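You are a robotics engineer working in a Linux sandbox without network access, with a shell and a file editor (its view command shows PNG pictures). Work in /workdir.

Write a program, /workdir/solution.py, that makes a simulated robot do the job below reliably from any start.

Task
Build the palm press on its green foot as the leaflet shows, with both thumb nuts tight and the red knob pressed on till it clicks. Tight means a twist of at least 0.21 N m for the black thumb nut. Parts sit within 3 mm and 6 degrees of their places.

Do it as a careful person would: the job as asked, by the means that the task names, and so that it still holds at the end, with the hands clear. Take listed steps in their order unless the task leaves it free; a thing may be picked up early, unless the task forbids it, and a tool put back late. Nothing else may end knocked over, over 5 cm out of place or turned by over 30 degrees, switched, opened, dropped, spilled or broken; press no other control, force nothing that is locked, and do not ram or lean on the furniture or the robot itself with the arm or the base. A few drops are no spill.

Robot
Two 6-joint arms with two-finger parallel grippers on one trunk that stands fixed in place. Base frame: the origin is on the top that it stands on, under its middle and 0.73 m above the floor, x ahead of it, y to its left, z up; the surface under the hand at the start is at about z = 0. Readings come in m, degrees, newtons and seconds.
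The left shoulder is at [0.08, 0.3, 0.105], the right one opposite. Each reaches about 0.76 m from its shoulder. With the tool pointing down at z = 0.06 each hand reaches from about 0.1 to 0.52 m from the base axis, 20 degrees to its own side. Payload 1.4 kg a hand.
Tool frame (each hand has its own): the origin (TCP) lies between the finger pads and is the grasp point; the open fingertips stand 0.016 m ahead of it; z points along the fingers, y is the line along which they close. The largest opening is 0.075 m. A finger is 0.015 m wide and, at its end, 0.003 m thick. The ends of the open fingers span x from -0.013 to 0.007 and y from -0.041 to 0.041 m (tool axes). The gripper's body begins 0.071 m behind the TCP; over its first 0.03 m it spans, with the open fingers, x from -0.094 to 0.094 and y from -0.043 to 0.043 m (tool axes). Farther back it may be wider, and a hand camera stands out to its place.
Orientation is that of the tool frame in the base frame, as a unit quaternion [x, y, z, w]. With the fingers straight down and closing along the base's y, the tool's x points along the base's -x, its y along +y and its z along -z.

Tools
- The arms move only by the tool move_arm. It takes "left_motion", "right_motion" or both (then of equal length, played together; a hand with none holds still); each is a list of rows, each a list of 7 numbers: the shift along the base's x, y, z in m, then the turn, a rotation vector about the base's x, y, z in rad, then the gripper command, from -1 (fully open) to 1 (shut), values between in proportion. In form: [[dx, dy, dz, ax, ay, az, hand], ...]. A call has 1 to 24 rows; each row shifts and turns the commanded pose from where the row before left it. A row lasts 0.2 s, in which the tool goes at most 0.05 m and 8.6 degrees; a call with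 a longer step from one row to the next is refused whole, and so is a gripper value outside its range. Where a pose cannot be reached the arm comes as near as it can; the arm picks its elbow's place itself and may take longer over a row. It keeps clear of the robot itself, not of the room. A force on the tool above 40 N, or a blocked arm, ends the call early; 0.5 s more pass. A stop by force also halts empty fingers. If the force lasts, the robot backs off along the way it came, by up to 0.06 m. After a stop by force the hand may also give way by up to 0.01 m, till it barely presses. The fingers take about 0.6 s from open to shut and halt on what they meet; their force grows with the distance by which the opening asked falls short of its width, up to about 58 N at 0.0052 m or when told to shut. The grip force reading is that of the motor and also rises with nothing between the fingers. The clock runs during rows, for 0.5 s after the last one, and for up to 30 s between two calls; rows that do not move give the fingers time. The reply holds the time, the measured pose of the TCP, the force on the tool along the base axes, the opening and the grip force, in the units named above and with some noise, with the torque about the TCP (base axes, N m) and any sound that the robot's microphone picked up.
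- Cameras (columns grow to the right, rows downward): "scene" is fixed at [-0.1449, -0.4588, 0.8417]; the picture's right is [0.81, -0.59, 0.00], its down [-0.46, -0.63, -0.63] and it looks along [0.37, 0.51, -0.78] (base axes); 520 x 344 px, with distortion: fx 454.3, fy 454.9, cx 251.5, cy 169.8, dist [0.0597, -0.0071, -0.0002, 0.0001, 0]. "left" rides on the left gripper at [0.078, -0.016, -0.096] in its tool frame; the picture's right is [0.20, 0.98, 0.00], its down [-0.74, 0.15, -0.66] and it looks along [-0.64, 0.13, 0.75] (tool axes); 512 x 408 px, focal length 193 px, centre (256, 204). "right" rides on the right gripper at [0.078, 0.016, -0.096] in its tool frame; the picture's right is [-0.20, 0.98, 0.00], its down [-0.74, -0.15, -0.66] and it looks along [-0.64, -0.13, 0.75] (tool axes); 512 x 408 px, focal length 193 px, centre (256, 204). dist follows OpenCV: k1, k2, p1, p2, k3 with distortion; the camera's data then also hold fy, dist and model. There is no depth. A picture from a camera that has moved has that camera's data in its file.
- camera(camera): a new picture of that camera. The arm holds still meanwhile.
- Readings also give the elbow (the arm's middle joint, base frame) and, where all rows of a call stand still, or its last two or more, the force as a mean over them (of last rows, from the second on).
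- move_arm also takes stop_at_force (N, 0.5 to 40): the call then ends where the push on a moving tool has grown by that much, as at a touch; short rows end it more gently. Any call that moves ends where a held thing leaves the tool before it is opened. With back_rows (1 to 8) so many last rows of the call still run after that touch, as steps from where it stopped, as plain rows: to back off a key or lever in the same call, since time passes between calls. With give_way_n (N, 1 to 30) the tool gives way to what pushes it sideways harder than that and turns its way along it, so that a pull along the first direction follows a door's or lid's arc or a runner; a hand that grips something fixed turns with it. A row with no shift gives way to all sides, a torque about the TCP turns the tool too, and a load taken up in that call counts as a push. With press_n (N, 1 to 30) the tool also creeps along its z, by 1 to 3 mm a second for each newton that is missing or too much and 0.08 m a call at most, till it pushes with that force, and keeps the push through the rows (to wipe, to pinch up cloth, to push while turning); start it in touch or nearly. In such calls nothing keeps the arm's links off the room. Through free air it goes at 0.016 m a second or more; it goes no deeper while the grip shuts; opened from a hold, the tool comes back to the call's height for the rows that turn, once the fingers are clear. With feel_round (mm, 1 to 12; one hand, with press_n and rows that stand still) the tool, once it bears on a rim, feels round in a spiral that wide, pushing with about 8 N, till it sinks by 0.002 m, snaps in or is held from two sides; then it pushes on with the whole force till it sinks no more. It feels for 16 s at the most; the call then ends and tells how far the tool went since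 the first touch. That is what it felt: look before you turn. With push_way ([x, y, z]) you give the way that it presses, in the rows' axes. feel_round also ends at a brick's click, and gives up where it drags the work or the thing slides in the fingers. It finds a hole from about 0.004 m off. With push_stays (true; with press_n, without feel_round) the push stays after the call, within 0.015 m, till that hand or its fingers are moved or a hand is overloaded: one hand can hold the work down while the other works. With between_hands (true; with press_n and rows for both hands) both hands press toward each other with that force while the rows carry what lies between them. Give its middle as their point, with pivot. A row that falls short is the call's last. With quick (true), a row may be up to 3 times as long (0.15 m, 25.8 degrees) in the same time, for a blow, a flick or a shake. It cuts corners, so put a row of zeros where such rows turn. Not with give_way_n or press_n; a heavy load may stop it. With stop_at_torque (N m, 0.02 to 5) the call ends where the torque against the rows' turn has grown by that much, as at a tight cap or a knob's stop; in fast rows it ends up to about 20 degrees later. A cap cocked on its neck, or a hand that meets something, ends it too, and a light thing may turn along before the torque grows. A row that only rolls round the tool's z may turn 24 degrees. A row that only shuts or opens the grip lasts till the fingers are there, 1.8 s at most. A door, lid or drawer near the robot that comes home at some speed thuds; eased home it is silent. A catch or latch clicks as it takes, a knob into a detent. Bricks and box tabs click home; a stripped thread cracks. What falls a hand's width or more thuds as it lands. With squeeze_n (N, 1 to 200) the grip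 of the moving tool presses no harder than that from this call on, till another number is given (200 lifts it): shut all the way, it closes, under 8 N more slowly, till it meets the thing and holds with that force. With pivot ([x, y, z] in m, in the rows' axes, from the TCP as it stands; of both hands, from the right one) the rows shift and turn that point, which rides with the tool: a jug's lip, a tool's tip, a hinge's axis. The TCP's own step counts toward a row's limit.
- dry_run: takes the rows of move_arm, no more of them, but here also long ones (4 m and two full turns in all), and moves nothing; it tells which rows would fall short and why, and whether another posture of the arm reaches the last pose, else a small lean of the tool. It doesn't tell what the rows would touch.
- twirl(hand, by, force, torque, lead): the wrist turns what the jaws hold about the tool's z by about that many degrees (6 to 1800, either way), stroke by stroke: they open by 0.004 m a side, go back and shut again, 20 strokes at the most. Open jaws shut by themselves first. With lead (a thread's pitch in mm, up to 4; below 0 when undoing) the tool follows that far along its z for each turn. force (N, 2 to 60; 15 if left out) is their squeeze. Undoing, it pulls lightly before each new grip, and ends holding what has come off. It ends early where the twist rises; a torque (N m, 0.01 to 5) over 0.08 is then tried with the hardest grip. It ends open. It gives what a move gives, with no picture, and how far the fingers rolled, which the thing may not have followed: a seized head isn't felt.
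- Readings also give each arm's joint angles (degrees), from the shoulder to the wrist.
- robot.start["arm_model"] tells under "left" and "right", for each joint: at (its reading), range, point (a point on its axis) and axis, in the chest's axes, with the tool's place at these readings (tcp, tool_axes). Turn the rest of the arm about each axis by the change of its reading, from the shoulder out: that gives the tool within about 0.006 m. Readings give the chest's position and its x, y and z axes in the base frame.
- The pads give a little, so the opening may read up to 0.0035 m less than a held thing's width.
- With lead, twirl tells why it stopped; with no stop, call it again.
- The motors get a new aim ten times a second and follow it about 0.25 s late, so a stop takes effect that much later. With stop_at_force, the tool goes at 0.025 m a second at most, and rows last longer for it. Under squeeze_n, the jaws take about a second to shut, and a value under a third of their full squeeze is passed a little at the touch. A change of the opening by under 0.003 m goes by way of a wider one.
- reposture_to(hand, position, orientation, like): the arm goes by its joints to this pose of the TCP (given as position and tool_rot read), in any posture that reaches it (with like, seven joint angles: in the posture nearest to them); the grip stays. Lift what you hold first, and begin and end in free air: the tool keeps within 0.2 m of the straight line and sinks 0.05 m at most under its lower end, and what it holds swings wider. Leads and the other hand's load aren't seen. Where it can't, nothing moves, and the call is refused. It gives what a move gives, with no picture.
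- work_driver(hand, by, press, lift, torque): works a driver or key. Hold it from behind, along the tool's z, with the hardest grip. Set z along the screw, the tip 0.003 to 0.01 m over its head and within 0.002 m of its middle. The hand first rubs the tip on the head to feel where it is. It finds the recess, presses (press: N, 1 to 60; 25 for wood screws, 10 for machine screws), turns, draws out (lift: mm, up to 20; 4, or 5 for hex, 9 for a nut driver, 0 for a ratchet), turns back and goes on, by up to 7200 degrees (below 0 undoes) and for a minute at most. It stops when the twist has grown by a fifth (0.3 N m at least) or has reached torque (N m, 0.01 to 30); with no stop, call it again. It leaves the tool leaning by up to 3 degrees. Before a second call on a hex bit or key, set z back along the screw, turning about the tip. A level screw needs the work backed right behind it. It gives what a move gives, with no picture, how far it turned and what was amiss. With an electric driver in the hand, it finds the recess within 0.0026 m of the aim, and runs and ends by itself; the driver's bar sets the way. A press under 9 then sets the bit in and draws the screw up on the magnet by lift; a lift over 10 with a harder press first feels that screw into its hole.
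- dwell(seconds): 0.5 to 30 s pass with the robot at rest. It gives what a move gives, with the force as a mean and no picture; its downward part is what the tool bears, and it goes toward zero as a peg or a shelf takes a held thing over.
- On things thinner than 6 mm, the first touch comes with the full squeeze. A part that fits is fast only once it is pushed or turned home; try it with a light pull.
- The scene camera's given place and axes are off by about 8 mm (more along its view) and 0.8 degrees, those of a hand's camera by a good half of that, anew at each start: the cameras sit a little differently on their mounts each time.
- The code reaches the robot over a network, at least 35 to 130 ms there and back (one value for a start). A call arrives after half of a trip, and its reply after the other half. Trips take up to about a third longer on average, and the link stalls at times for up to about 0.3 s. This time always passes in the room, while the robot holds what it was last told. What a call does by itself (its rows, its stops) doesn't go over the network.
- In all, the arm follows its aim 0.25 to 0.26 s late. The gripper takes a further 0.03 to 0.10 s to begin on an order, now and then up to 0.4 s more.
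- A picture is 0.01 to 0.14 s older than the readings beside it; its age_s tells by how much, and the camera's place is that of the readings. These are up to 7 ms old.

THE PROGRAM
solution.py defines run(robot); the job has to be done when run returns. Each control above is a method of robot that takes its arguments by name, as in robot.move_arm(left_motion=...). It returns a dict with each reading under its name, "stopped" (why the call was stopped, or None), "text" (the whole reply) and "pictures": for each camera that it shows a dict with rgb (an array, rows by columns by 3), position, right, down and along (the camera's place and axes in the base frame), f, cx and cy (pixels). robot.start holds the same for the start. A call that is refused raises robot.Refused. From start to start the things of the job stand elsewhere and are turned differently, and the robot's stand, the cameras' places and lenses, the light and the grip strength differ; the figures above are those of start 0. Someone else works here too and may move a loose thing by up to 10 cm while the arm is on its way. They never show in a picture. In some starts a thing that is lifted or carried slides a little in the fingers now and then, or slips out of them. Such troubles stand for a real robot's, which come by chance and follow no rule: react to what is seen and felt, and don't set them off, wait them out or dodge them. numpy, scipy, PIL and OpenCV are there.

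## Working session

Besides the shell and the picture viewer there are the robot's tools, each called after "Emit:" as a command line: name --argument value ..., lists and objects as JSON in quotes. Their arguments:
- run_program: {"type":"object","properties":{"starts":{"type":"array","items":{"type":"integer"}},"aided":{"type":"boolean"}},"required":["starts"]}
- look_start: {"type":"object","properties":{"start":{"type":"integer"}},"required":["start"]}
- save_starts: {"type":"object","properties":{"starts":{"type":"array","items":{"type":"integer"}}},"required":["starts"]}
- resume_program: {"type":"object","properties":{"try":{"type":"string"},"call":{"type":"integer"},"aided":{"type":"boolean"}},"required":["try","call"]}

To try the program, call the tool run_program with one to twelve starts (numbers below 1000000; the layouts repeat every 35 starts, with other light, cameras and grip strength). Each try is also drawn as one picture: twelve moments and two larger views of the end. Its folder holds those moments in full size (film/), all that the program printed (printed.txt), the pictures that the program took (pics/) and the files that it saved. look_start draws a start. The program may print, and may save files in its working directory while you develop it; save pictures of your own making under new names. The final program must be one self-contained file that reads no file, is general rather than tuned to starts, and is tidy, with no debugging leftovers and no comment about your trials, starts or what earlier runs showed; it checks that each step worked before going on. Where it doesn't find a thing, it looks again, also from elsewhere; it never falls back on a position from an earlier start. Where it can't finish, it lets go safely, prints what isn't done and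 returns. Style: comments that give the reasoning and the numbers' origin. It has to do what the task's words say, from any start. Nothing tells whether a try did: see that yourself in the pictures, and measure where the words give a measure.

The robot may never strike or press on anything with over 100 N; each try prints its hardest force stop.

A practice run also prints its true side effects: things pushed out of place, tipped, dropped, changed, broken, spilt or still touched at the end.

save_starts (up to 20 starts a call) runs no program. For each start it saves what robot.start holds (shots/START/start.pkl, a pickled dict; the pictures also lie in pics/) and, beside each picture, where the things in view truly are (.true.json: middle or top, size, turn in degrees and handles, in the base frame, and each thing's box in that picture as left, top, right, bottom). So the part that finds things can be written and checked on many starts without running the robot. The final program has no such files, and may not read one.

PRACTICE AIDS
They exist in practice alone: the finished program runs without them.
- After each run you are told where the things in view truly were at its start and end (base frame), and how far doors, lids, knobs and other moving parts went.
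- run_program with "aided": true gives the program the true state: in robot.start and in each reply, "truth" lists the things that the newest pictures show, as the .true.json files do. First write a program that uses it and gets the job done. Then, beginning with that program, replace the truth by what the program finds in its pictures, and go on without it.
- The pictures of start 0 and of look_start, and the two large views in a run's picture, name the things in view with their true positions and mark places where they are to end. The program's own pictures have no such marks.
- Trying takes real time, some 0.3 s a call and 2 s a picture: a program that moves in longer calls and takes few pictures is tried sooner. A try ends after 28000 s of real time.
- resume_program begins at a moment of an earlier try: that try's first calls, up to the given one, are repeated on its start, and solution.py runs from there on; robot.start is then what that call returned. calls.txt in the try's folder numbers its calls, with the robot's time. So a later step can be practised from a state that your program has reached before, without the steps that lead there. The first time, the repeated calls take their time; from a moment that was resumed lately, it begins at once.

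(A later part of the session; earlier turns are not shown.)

Emit:
run_program --starts '[269,270,271,272]'

```text
start 269: the program ran to its end; ended at 1046 s after 607 calls; force stops 0; side effects: none; picture: runs/042_start269/film.png
truly, at the start (base frame, m): brass nest die middle [0.186, -0.113, 0.01], turned 102.0 degrees; spacer sleeve middle [0.427, 0.121, 0.038], turned -87.0 degrees; spacer sleeve middle [0.377, 0.296, 0.038], turned 50.0 degrees; green press bridge middle [0.183, 0.031, 0.012], turned -79.0 degrees; return spring middle [0.262, 0.227, 0.008], turned -68.0 degrees; steel ram middle [0.31, -0.197, 0.051], turned -141.0 degrees; black thumb nut middle [0.222, 0.177, 0.008], turned -25.0 degrees; black thumb nut middle [0.312, 0.242, 0.008], turned 17.0 degrees; red palm knob middle [0.219, -0.207, 0.016], turned 131.0 degrees; big plunger middle [0.387, 0.383, 0.016], turned -60.0 degrees; big plunger middle [0.349, 0.383, 0.016], turned -130.0 degrees; big plunger middle [0.311, 0.383, 0.016], turned 160.0 degrees; short steel spring coils middle [0.387, 0.427, 0.016], slid to 0.0 (shut 0.0, open 0.007); spring and plunger holder middle [0.33, 0.405, 0.006], turned -90.0 degrees; short steel spring coils middle [0.349, 0.427, 0.016], slid to 0.0 (shut 0.0, open 0.007); ram holder middle [0.38, -0.155, 0.019], turned -90.0 degrees
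truly, at the end (base frame, m): brass nest die middle [0.28, 0.06, 0.02], turned 92.0 degrees; spacer sleeve middle [0.28, 0.01, 0.055], turned -117.0 degrees; spacer sleeve middle [0.28, 0.11, 0.056], turned 11.0 degrees; green press bridge middle [0.28, 0.06, 0.105], turned -90.0 degrees; return spring middle [0.281, 0.06, 0.116], turned -126.0 degrees; steel ram middle [0.28, 0.061, 0.106], turned -116.0 degrees; black thumb nut middle [0.28, 0.11, 0.116], turned -47.0 degrees; black thumb nut middle [0.28, 0.01, 0.116], turned -51.0 degrees; red palm knob middle [0.28, 0.061, 0.162], turned 162.0 degrees; return spring coils middle [0.281, 0.06, 0.13], slid to 0.0012 (shut 0.0, open 0.014); big plunger middle [0.311, 0.383, 0.016], turned 160.0 degrees; big plunger middle [0.349, 0.383, 0.016], turned -130.0 degrees; big plunger middle [0.273, 0.383, 0.016], turned 90.0 degrees; big plunger middle [0.387, 0.383, 0.016], turned -60.0 degrees; spring and plunger holder middle [0.33, 0.405, 0.006], turned -90.0 degrees; ram holder middle [0.38, -0.155, 0.019], turned -90.0 degrees
truly, parts that move: short steel spring coils slides from 0 (shut) to 7 (open) mm: 0 at the start, 0 to 0 on the way, 0 at the end; return spring coils slides from 0 (shut) to 14 (open) mm: 0 at the start, 0 to 3.9 on the way, 1.2 at the end
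the ram is not seen in the fingers
right arm: stopped in row 2 (right hand): the held thing left the tool; the commanded pose is now the measured one
the ram has slipped out of the fingers
The press is built, both nuts are tight and the knob has clicked.

start 270: the program ran to its end; ended at 1337 s after 769 calls; force stops 0; side effects: none; picture: runs/042_start270/film.png
truly, at the start (base frame, m): brass nest die middle [0.489, 0.376, 0.01], turned 54.0 degrees; spacer sleeve middle [0.127, 0.219, 0.038], turned -85.0 degrees; spacer sleeve middle [0.295, 0.336, 0.038], turned -108.0 degrees; green press bridge middle [0.16, 0.02, 0.012], turned -14.0 degrees; return spring middle [0.41, 0.282, 0.008], turned -76.0 degrees; steel ram middle [0.159, 0.17, 0.051], turned -36.0 degrees; black thumb nut middle [0.355, 0.382, 0.008], turned 84.0 degrees; black thumb nut middle [0.147, 0.355, 0.008], turned 158.0 degrees; red palm knob middle [0.292, -0.193, 0.016], turned -156.0 degrees; return spring coils middle [0.41, 0.282, 0.023], slid to 0.0 (shut 0.0, open 0.014); big plunger middle [0.387, 0.483, 0.016], turned -60.0 degrees; big plunger middle [0.349, 0.483, 0.016], turned -130.0 degrees; big plunger middle [0.311, 0.483, 0.016], turned 160.0 degrees; big plunger middle [0.273, 0.483, 0.016], turned 90.0 degrees; spring and plunger holder middle [0.33, 0.505, 0.006], turned -90.0 degrees; short steel spring coils middle [0.387, 0.527, 0.016], slid to 0.0 (shut 0.0, open 0.007)
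truly, at the end (base frame, m): brass nest die middle [0.28, 0.16, 0.02], turned -36.0 degrees; spacer sleeve middle [0.28, 0.21, 0.055], turned -153.0 degrees; spacer sleeve middle [0.28, 0.11, 0.056], turned -150.0 degrees; green press bridge middle [0.28, 0.16, 0.105], turned 90.0 degrees; return spring middle [0.28, 0.16, 0.116], turned -100.0 degrees; steel ram middle [0.279, 0.16, 0.106], turned -46.0 degrees; black thumb nut middle [0.28, 0.11, 0.116], turned 8.0 degrees; black thumb nut middle [0.28, 0.21, 0.116], turned 177.0 degrees; red palm knob middle [0.279, 0.16, 0.162], turned -116.0 degrees; return spring coils middle [0.28, 0.16, 0.13], slid to 0.0012 (shut 0.0, open 0.014); big plunger middle [0.311, 0.483, 0.016], turned 160.0 degrees; big plunger middle [0.349, 0.483, 0.016], turned -130.0 degrees; big plunger middle [0.273, 0.483, 0.016], turned 90.0 degrees; big plunger middle [0.387, 0.483, 0.016], turned -60.0 degrees; spring and plunger holder middle [0.33, 0.505, 0.006], turned -90.0 degrees; palm press leaflet middle [0.578, 0.111, 0.133], turned -80.0 degrees
truly, parts that move: return spring coils slides from 0 (shut) to 14 (open) mm: 0 at the start, 0 to 5.4 on the way, 1.2 at the end; short steel spring coils slides from 0 (shut) to 7 (open) mm: 0 at the start, 0 to 0 on the way, 0 at the end
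the right hand does not get where it is sent
the bridge sticks above its seat
The press is built, both nuts are tight and the knob has clicked.

start 271: the program ran to its end; ended at 1146 s after 646 calls; force stops 0; side effects: none; picture: runs/042_start271/film.png
truly, at the start (base frame, m): brass nest die middle [0.214, 0.207, 0.01], turned 161.0 degrees; spacer sleeve middle [0.402, 0.241, 0.038], turned -77.0 degrees; spacer sleeve middle [0.241, 0.318, 0.038], turned -59.0 degrees; green press bridge middle [0.152, 0.054, 0.012], turned -13.0 degrees; steel ram middle [0.395, 0.018, 0.051], turned 109.0 degrees; black thumb nut middle [0.324, 0.232, 0.008], turned -46.0 degrees; black thumb nut middle [0.372, 0.145, 0.008], turned -38.0 degrees; red palm knob middle [0.291, -0.079, 0.016], turned -154.0 degrees; big plunger middle [0.387, 0.383, 0.016], turned -60.0 degrees; big plunger middle [0.349, 0.383, 0.016], turned -130.0 degrees; big plunger middle [0.311, 0.383, 0.016], turned 160.0 degrees; short steel spring coils middle [0.387, 0.427, 0.016], slid to 0.0 (shut 0.0, open 0.007); spring and plunger holder middle [0.33, 0.405, 0.006], turned -90.0 degrees; short steel spring coils middle [0.349, 0.427, 0.016], slid to 0.0 (shut 0.0, open 0.007); ram holder middle [0.38, -0.155, 0.019], turned -90.0 degrees; short steel spring middle [0.349, 0.427, 0.009], turned 90.0 degrees
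truly, at the end (base frame, m): brass nest die middle [0.28, 0.06, 0.02], turned -17.0 degrees; spacer sleeve middle [0.28, 0.01, 0.056], turned -117.0 degrees; spacer sleeve middle [0.28, 0.11, 0.056], turned -162.0 degrees; green press bridge middle [0.28, 0.06, 0.105], turned 90.0 degrees; return spring middle [0.279, 0.06, 0.116], turned 151.0 degrees; steel ram middle [0.279, 0.06, 0.106], turned 127.0 degrees; black thumb nut middle [0.28, 0.01, 0.116], turned -111.0 degrees; black thumb nut middle [0.28, 0.11, 0.116], turned -76.0 degrees; red palm knob middle [0.279, 0.06, 0.162], turned 157.0 degrees; return spring coils middle [0.279, 0.06, 0.13], slid to 0.0012 (shut 0.0, open 0.014); big plunger middle [0.311, 0.383, 0.016], turned 160.0 degrees; big plunger middle [0.349, 0.383, 0.016], turned -130.0 degrees; big plunger middle [0.273, 0.383, 0.016], turned 90.0 degrees; big plunger middle [0.387, 0.383, 0.016], turned -60.0 degrees; spring and plunger holder middle [0.33, 0.405, 0.006], turned -90.0 degrees; ram holder middle [0.38, -0.155, 0.019], turned -90.0 degrees
truly, parts that move: short steel spring coils slides from 0 (shut) to 7 (open) mm: 0 at the start, 0 to 0 on the way, 0 at the end; return spring coils slides from 0 (shut) to 14 (open) mm: 0 at the start, 0 to 2.1 on the way, 1.2 at the end
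the sleeve has slid in the fingers
left arm: stopped in row 8 (left hand): the held thing left the tool; the commanded pose is now the measured one
the bridge has slipped out of the fingers
the knob does not go in
The press is built, both nuts are tight and the knob has clicked.

start 272: the program ran to its end; ended at 1098 s after 591 calls; force stops 0; side effects: none; picture: runs/042_start272/film.png
truly, at the start (base frame, m): brass nest die middle [0.305, 0.005, 0.01], turned 117.0 degrees; spacer sleeve middle [0.218, 0.247, 0.038], turned 152.0 degrees; spacer sleeve middle [0.336, 0.166, 0.038], turned -77.0 degrees; green press bridge middle [0.086, -0.029, 0.012], turned -97.0 degrees; return spring middle [0.14, 0.222, 0.008], turned -68.0 degrees; steel ram middle [0.222, -0.017, 0.051], turned -120.0 degrees; black thumb nut middle [0.173, 0.163, 0.008], turned -115.0 degrees; black thumb nut middle [0.307, 0.267, 0.008], turned -84.0 degrees; red palm knob middle [0.429, 0.123, 0.016], turned 129.0 degrees; palm press leaflet middle [0.59, 0.215, 0.133], turned -87.0 degrees; big plunger middle [0.387, 0.483, 0.016], turned -60.0 degrees; big plunger middle [0.349, 0.483, 0.016], turned -130.0 degrees; big plunger middle [0.311, 0.483, 0.016], turned 160.0 degrees; spring and plunger holder middle [0.33, 0.505, 0.006], turned -90.0 degrees; short steel spring coils middle [0.387, 0.527, 0.016], slid to 0.0 (shut 0.0, open 0.007); short steel spring coils middle [0.349, 0.527, 0.016], slid to 0.0 (shut 0.0, open 0.007)
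truly, at the end (base frame, m): brass nest die middle [0.28, 0.16, 0.02], turned 148.0 degrees; spacer sleeve middle [0.28, 0.21, 0.056], turned 92.0 degrees; spacer sleeve middle [0.28, 0.11, 0.056], turned -86.0 degrees; green press bridge middle [0.28, 0.161, 0.105], turned 90.0 degrees; return spring middle [0.279, 0.161, 0.116], turned -107.0 degrees; steel ram middle [0.28, 0.161, 0.106], turned -87.0 degrees; black thumb nut middle [0.28, 0.11, 0.116], turned 174.0 degrees; black thumb nut middle [0.28, 0.21, 0.116], turned -107.0 degrees; red palm knob middle [0.28, 0.16, 0.162], turned 160.0 degrees; return spring coils middle [0.279, 0.161, 0.13], slid to 0.0012 (shut 0.0, open 0.014); big plunger middle [0.311, 0.483, 0.016], turned 160.0 degrees; big plunger middle [0.349, 0.483, 0.016], turned -130.0 degrees; big plunger middle [0.273, 0.483, 0.016], turned 90.0 degrees; big plunger middle [0.387, 0.483, 0.016], turned -60.0 degrees; palm press leaflet middle [0.59, 0.215, 0.133], turned -87.0 degrees; spring and plunger holder middle [0.33, 0.505, 0.006], turned -90.0 degrees
truly, parts that move: short steel spring coils slides from 0 (shut) to 7 (open) mm: 0 at the start, 0 to 0 on the way, 0 at the end; return spring coils slides from 0 (shut) to 14 (open) mm: 0 at the start, 0 to 1.5 on the way, 1.2 at the end
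the nut is not where it was expected
The press is built, both nuts are tight and the knob has clicked.
```

```bash
cd /workdir; ls runs/041_start268 runs/041_start261
```

```text
runs/041_start261:
calls.txt
film
film.png
pics
printed.txt
solution.py

runs/041_start268:
calls.txt
film
film.png
pics
printed.txt
solution.py
```

```bash
cd /workdir; for d in runs/042_* runs/041_start26[4-8]; do echo $d $(stat -c '%y' $d/solution.py | cut -c12-19) $(stat -c '%y' $d/film.png | cut -c12-19) $(ls -tr $d/pics | head -1 | xargs -I{} stat -c '%y' $d/pics/{} | cut -c12-19) $(ls $d/pics | wc -l); done; uptime; ps aux --sort=-%cpu | head -4
```

```text
runs/042_start269 11:36:24 00:00:00 00:00:00 176
runs/042_start270 11:36:23 00:00:00 00:00:00 210
runs/042_start271 11:36:24 00:00:00 00:00:00 198
runs/042_start272 11:36:23 00:00:00 00:00:00 172
runs/041_start264 09:53:59 00:00:00 00:00:00 182
runs/041_start265 09:53:54 00:00:00 00:00:00 182
runs/041_start266 09:54:56 00:00:00 00:00:00 404
runs/041_start267 09:53:55 00:00:00 00:00:00 258
runs/041_start268 09:53:57 00:00:00 00:00:00 620
 12:04:31 up 22:49,  0 users,  load average: 0.04, 0.07, 0.18
USER       PID %CPU %MEM    VSZ   RSS TTY      STAT START   TIME COMMAND
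agent    16445  3.4  0.0   5924  3168 ?        S    12:04   0:00 bash /dev/fd/3
root      8132  0.6  0.0      0     0 ?        I    Dec23   5:08 [kdamond.0]
```

Emit:
run_program --starts '[273,274,275]'

```text
start 273: the program ran to its end; ended at 1048 s after 585 calls; force stops 0; side effects: none; picture: runs/043_start273/film.png
truly, at the start (base frame, m): brass nest die middle [0.275, 0.207, 0.01], turned 64.0 degrees; spacer sleeve middle [0.194, 0.102, 0.038], turned 119.0 degrees; spacer sleeve middle [0.337, -0.009, 0.038], turned 42.0 degrees; green press bridge middle [0.345, -0.158, 0.012], turned -10.0 degrees; return spring middle [0.236, -0.202, 0.008], turned 80.0 degrees; steel ram middle [0.101, -0.151, 0.051], turned 169.0 degrees; black thumb nut middle [0.301, 0.132, 0.008], turned 55.0 degrees; black thumb nut middle [0.369, 0.098, 0.008], turned 143.0 degrees; red palm knob middle [0.209, 0.037, 0.016], turned -48.0 degrees; big plunger middle [0.387, 0.283, 0.016], turned -60.0 degrees; short steel spring coils middle [0.387, 0.327, 0.016], slid to 0.0 (shut 0.0, open 0.007); big plunger middle [0.349, 0.283, 0.016], turned -130.0 degrees; short steel spring middle [0.387, 0.327, 0.009], turned 90.0 degrees; ram holder middle [0.38, -0.255, 0.019], turned -90.0 degrees; short steel spring coils middle [0.349, 0.327, 0.016], slid to 0.0 (shut 0.0, open 0.007); short steel spring middle [0.349, 0.327, 0.009], turned 90.0 degrees
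truly, at the end (base frame, m): brass nest die middle [0.28, -0.04, 0.02], turned -36.0 degrees; spacer sleeve middle [0.28, -0.09, 0.056], turned 90.0 degrees; spacer sleeve middle [0.28, 0.011, 0.055], turned 31.0 degrees; green press bridge middle [0.28, -0.04, 0.105], turned 90.0 degrees; return spring middle [0.279, -0.04, 0.116], turned 98.0 degrees; steel ram middle [0.28, -0.04, 0.106], turned -150.0 degrees; black thumb nut middle [0.28, -0.09, 0.116], turned -2.0 degrees; black thumb nut middle [0.28, 0.01, 0.116], turned 95.0 degrees; red palm knob middle [0.28, -0.04, 0.162], turned -68.0 degrees; big plunger middle [0.311, 0.283, 0.016], turned 160.0 degrees; big plunger middle [0.349, 0.283, 0.016], turned -130.0 degrees; big plunger middle [0.273, 0.283, 0.016], turned 90.0 degrees; big plunger middle [0.387, 0.283, 0.016], turned -60.0 degrees; ram holder middle [0.38, -0.255, 0.019], turned -90.0 degrees; spring and plunger holder middle [0.33, 0.305, 0.006], turned -90.0 degrees; return spring coils middle [0.279, -0.04, 0.13], slid to 0.0012 (shut 0.0, open 0.014)
truly, parts that move: short steel spring coils slides from 0 (shut) to 7 (open) mm: 0 at the start, 0 to 0 on the way, 0 at the end; return spring coils slides from 0 (shut) to 14 (open) mm: 0 at the start, 0 to 1.9 on the way, 1.2 at the end
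The press is built, both nuts are tight and the knob has clicked.

start 274: the program ran to its end; ended at 1056 s after 595 calls; force stops 0; side effects: none; picture: runs/043_start274/film.png
truly, at the start (base frame, m): brass nest die middle [0.207, 0.129, 0.01], turned -143.0 degrees; spacer sleeve middle [0.096, 0.013, 0.038], turned 116.0 degrees; spacer sleeve middle [0.373, 0.03, 0.038], turned -91.0 degrees; green press bridge middle [0.253, -0.131, 0.012], turned 3.0 degrees; return spring middle [0.319, -0.029, 0.008], turned 31.0 degrees; steel ram middle [0.166, -0.056, 0.051], turned 61.0 degrees; black thumb nut middle [0.14, 0.155, 0.008], turned 0.0 degrees; black thumb nut middle [0.291, 0.022, 0.008], turned 77.0 degrees; red palm knob middle [0.256, -0.201, 0.016], turned 156.0 degrees; big plunger middle [0.337, 0.333, 0.016], turned -60.0 degrees; ram holder middle [0.33, -0.205, 0.019], turned -90.0 degrees; short steel spring coils middle [0.337, 0.377, 0.016], slid to 0.0 (shut 0.0, open 0.007); big plunger middle [0.299, 0.333, 0.016], turned -130.0 degrees; short steel spring middle [0.337, 0.377, 0.009], turned 90.0 degrees; short steel spring coils middle [0.299, 0.377, 0.016], slid to 0.0 (shut 0.0, open 0.007); short steel spring middle [0.299, 0.377, 0.009], turned 90.0 degrees
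truly, at the end (base frame, m): brass nest die middle [0.229, 0.01, 0.02], turned -134.0 degrees; spacer sleeve middle [0.23, 0.061, 0.055], turned 146.0 degrees; spacer sleeve middle [0.23, -0.04, 0.055], turned -112.0 degrees; green press bridge middle [0.23, 0.009, 0.105], turned 90.0 degrees; return spring middle [0.231, 0.009, 0.116], turned 38.0 degrees; steel ram middle [0.23, 0.009, 0.106], turned 50.0 degrees; black thumb nut middle [0.23, 0.06, 0.116], turned -32.0 degrees; black thumb nut middle [0.23, -0.04, 0.116], turned -15.0 degrees; red palm knob middle [0.23, 0.009, 0.162], turned -126.0 degrees; big plunger middle [0.299, 0.333, 0.016], turned -130.0 degrees; big plunger middle [0.337, 0.333, 0.016], turned -60.0 degrees; ram holder middle [0.33, -0.205, 0.019], turned -90.0 degrees; big plunger middle [0.261, 0.333, 0.016], turned 160.0 degrees; big plunger middle [0.223, 0.333, 0.016], turned 90.0 degrees; spring and plunger holder middle [0.28, 0.355, 0.006], turned -90.0 degrees; return spring coils middle [0.231, 0.009, 0.13], slid to 0.0012 (shut 0.0, open 0.014)
truly, parts that move: short steel spring coils slides from 0 (shut) to 7 (open) mm: 0 at the start, 0 to 0 on the way, 0 at the end; return spring coils slides from 0 (shut) to 14 (open) mm: 0 at the start, 0 to 4.2 on the way, 1.2 at the end
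the left hand does not get where it is sent
the spring stands loose and may have been knocked
The press is built, both nuts are tight and the knob has clicked.

start 275: the program ran to its end; ended at 1281 s after 658 calls; force stops 0; side effects: none; picture: runs/043_start275/film.png
truly, at the start (base frame, m): brass nest die middle [0.43, 0.054, 0.01], turned 54.0 degrees; spacer sleeve middle [0.354, 0.172, 0.038], turned 86.0 degrees; spacer sleeve middle [0.267, 0.387, 0.038], turned -39.0 degrees; green press bridge middle [0.305, 0.046, 0.012], turned -175.0 degrees; return spring middle [0.352, -0.115, 0.008], turned 92.0 degrees; steel ram middle [0.434, 0.158, 0.051], turned 81.0 degrees; black thumb nut middle [0.46, 0.323, 0.008], turned -11.0 degrees; black thumb nut middle [0.375, 0.278, 0.008], turned -1.0 degrees; red palm knob middle [0.149, 0.069, 0.016], turned 46.0 degrees; return spring coils middle [0.352, -0.115, 0.023], slid to 0.0 (shut 0.0, open 0.014); big plunger middle [0.387, 0.483, 0.016], turned -60.0 degrees; big plunger middle [0.349, 0.483, 0.016], turned -130.0 degrees; big plunger middle [0.311, 0.483, 0.016], turned 160.0 degrees; spring and plunger holder middle [0.33, 0.505, 0.006], turned -90.0 degrees; short steel spring coils middle [0.387, 0.527, 0.016], slid to 0.0 (shut 0.0, open 0.007); short steel spring middle [0.387, 0.527, 0.009], turned 90.0 degrees
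truly, at the end (base frame, m): brass nest die middle [0.281, 0.16, 0.02], turned 71.0 degrees; spacer sleeve middle [0.28, 0.21, 0.056], turned 117.0 degrees; spacer sleeve middle [0.279, 0.11, 0.056], turned -110.0 degrees; green press bridge middle [0.279, 0.16, 0.105], turned 90.0 degrees; return spring middle [0.279, 0.16, 0.116], turned 135.0 degrees; steel ram middle [0.279, 0.16, 0.106], turned 72.0 degrees; black thumb nut middle [0.28, 0.21, 0.116], turned -87.0 degrees; black thumb nut middle [0.28, 0.11, 0.116], turned -64.0 degrees; red palm knob middle [0.279, 0.16, 0.162], turned 97.0 degrees; return spring coils middle [0.279, 0.16, 0.13], slid to 0.0012 (shut 0.0, open 0.014); spring and plunger holder middle [0.33, 0.505, 0.006], turned -90.0 degrees; palm press leaflet middle [0.567, 0.057, 0.133], turned -91.0 degrees; ram holder middle [0.38, -0.055, 0.019], turned -90.0 degrees
truly, parts that move: return spring coils slides from 0 (shut) to 14 (open) mm: 0 at the start, 0 to 4.2 on the way, 1.2 at the end; short steel spring coils slides from 0 (shut) to 7 (open) mm: 0 at the start, 0 to 0 on the way, 0 at the end
The press is built, both nuts are tight and the knob has clicked.
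```

View /workdir/runs/041_start261/film.png

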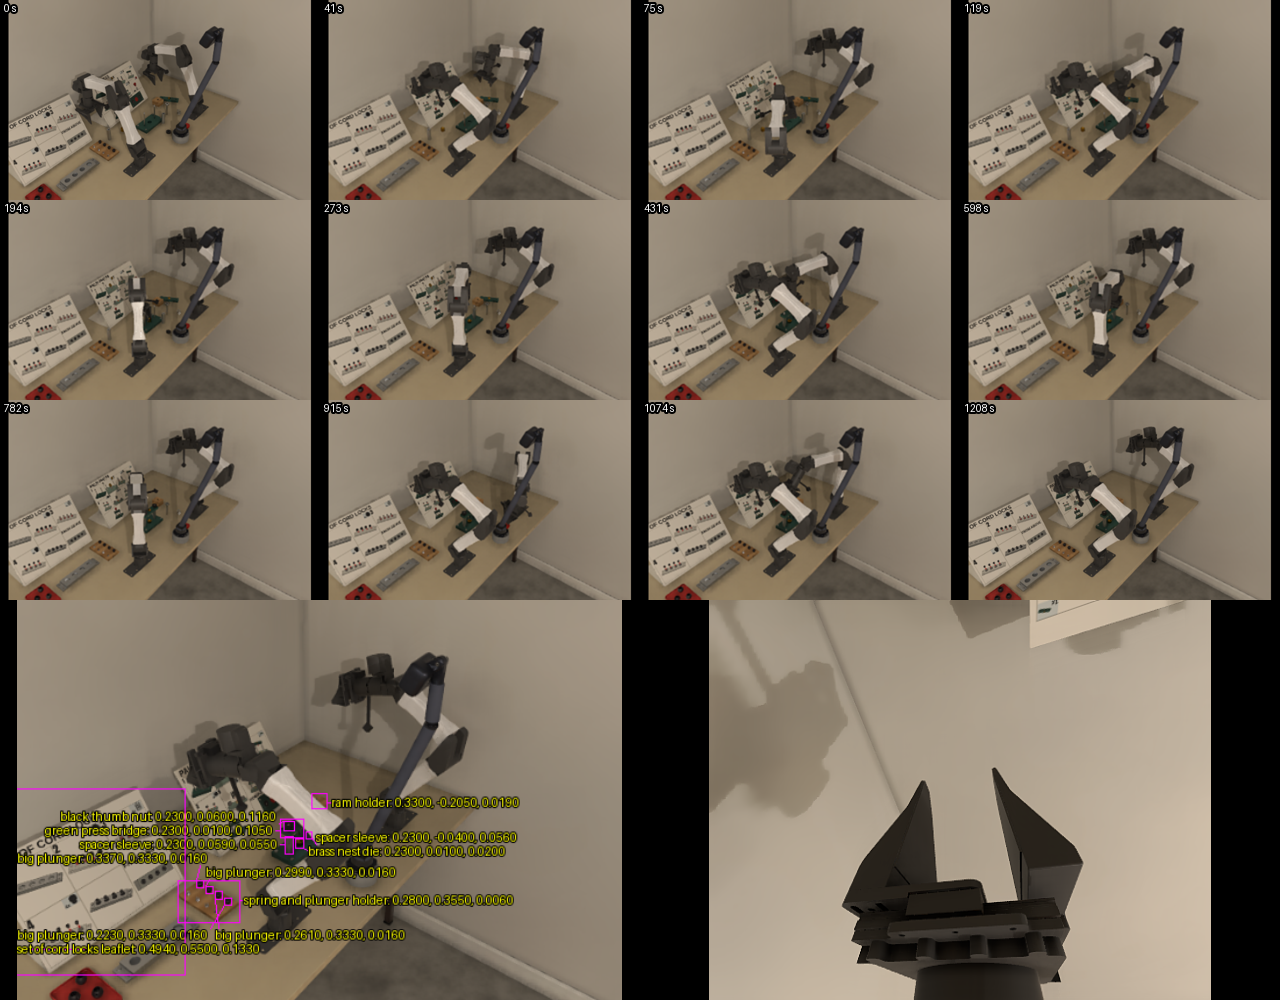

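View /workdir/runs/041_start262/film.png

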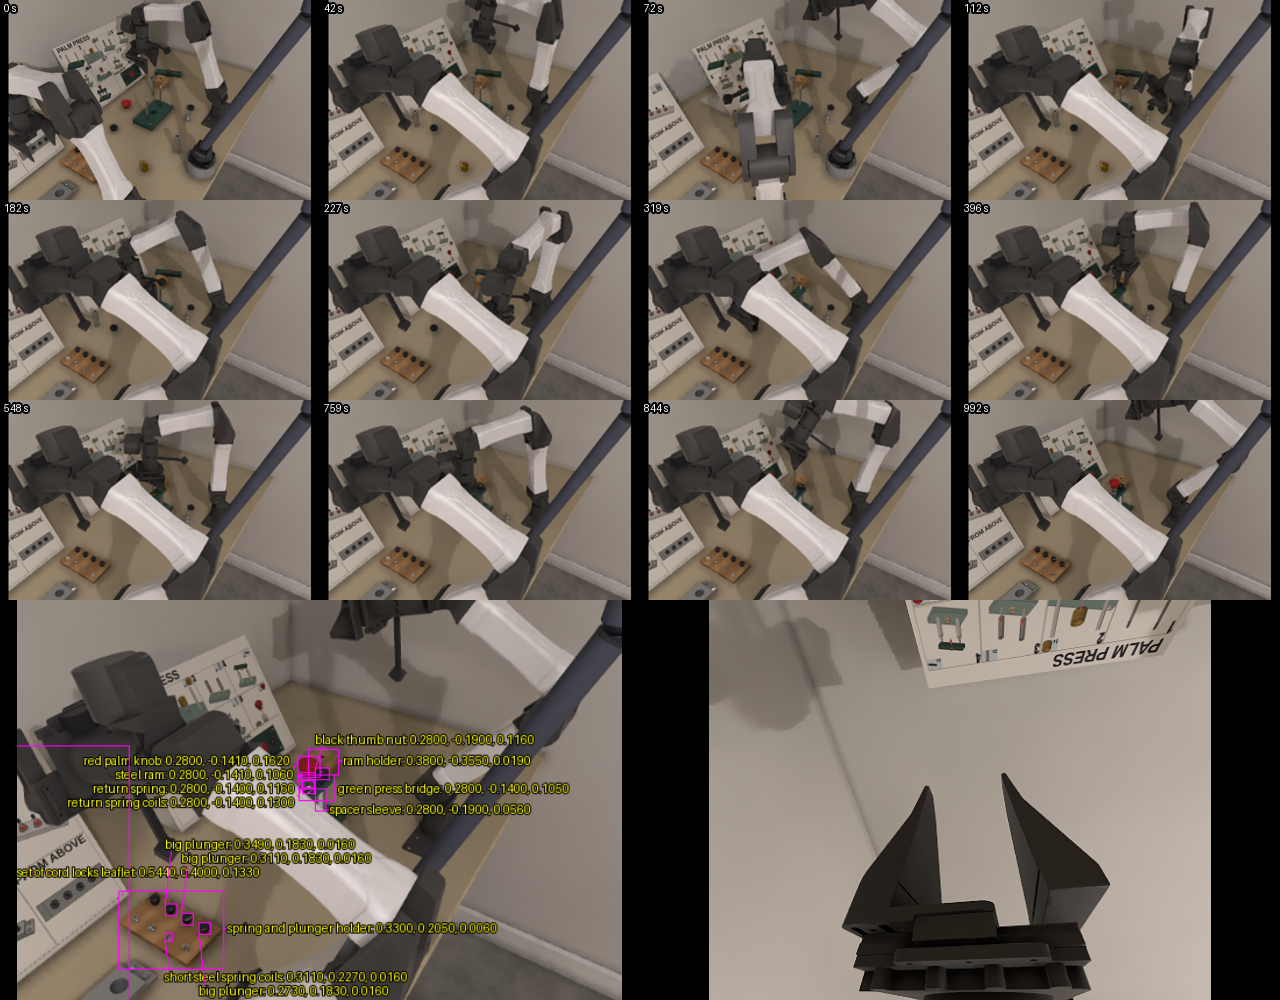

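```bash
cd /workdir; md5sum solution.py; grep -l "slipped out" runs/04[0-3]_*/printed.txt; tail -n 4 runs/041_start268/printed.txt
```

```text
a02ff9db8af9d2749e7fc3c8f7b72234  solution.py
runs/040_start247/printed.txt
runs/040_start252/printed.txt
runs/040_start256/printed.txt
runs/041_start264/printed.txt
runs/041_start266/printed.txt
runs/041_start267/printed.txt
runs/042_start269/printed.txt
runs/042_start271/printed.txt
the nut seems to be where no hand can get at it
the nut is not where it was expected
the nut is not where it was expected
Stopped, as the nut is nowhere to be seen within reach. Not fitted: nut, spring, ram, knob.
```

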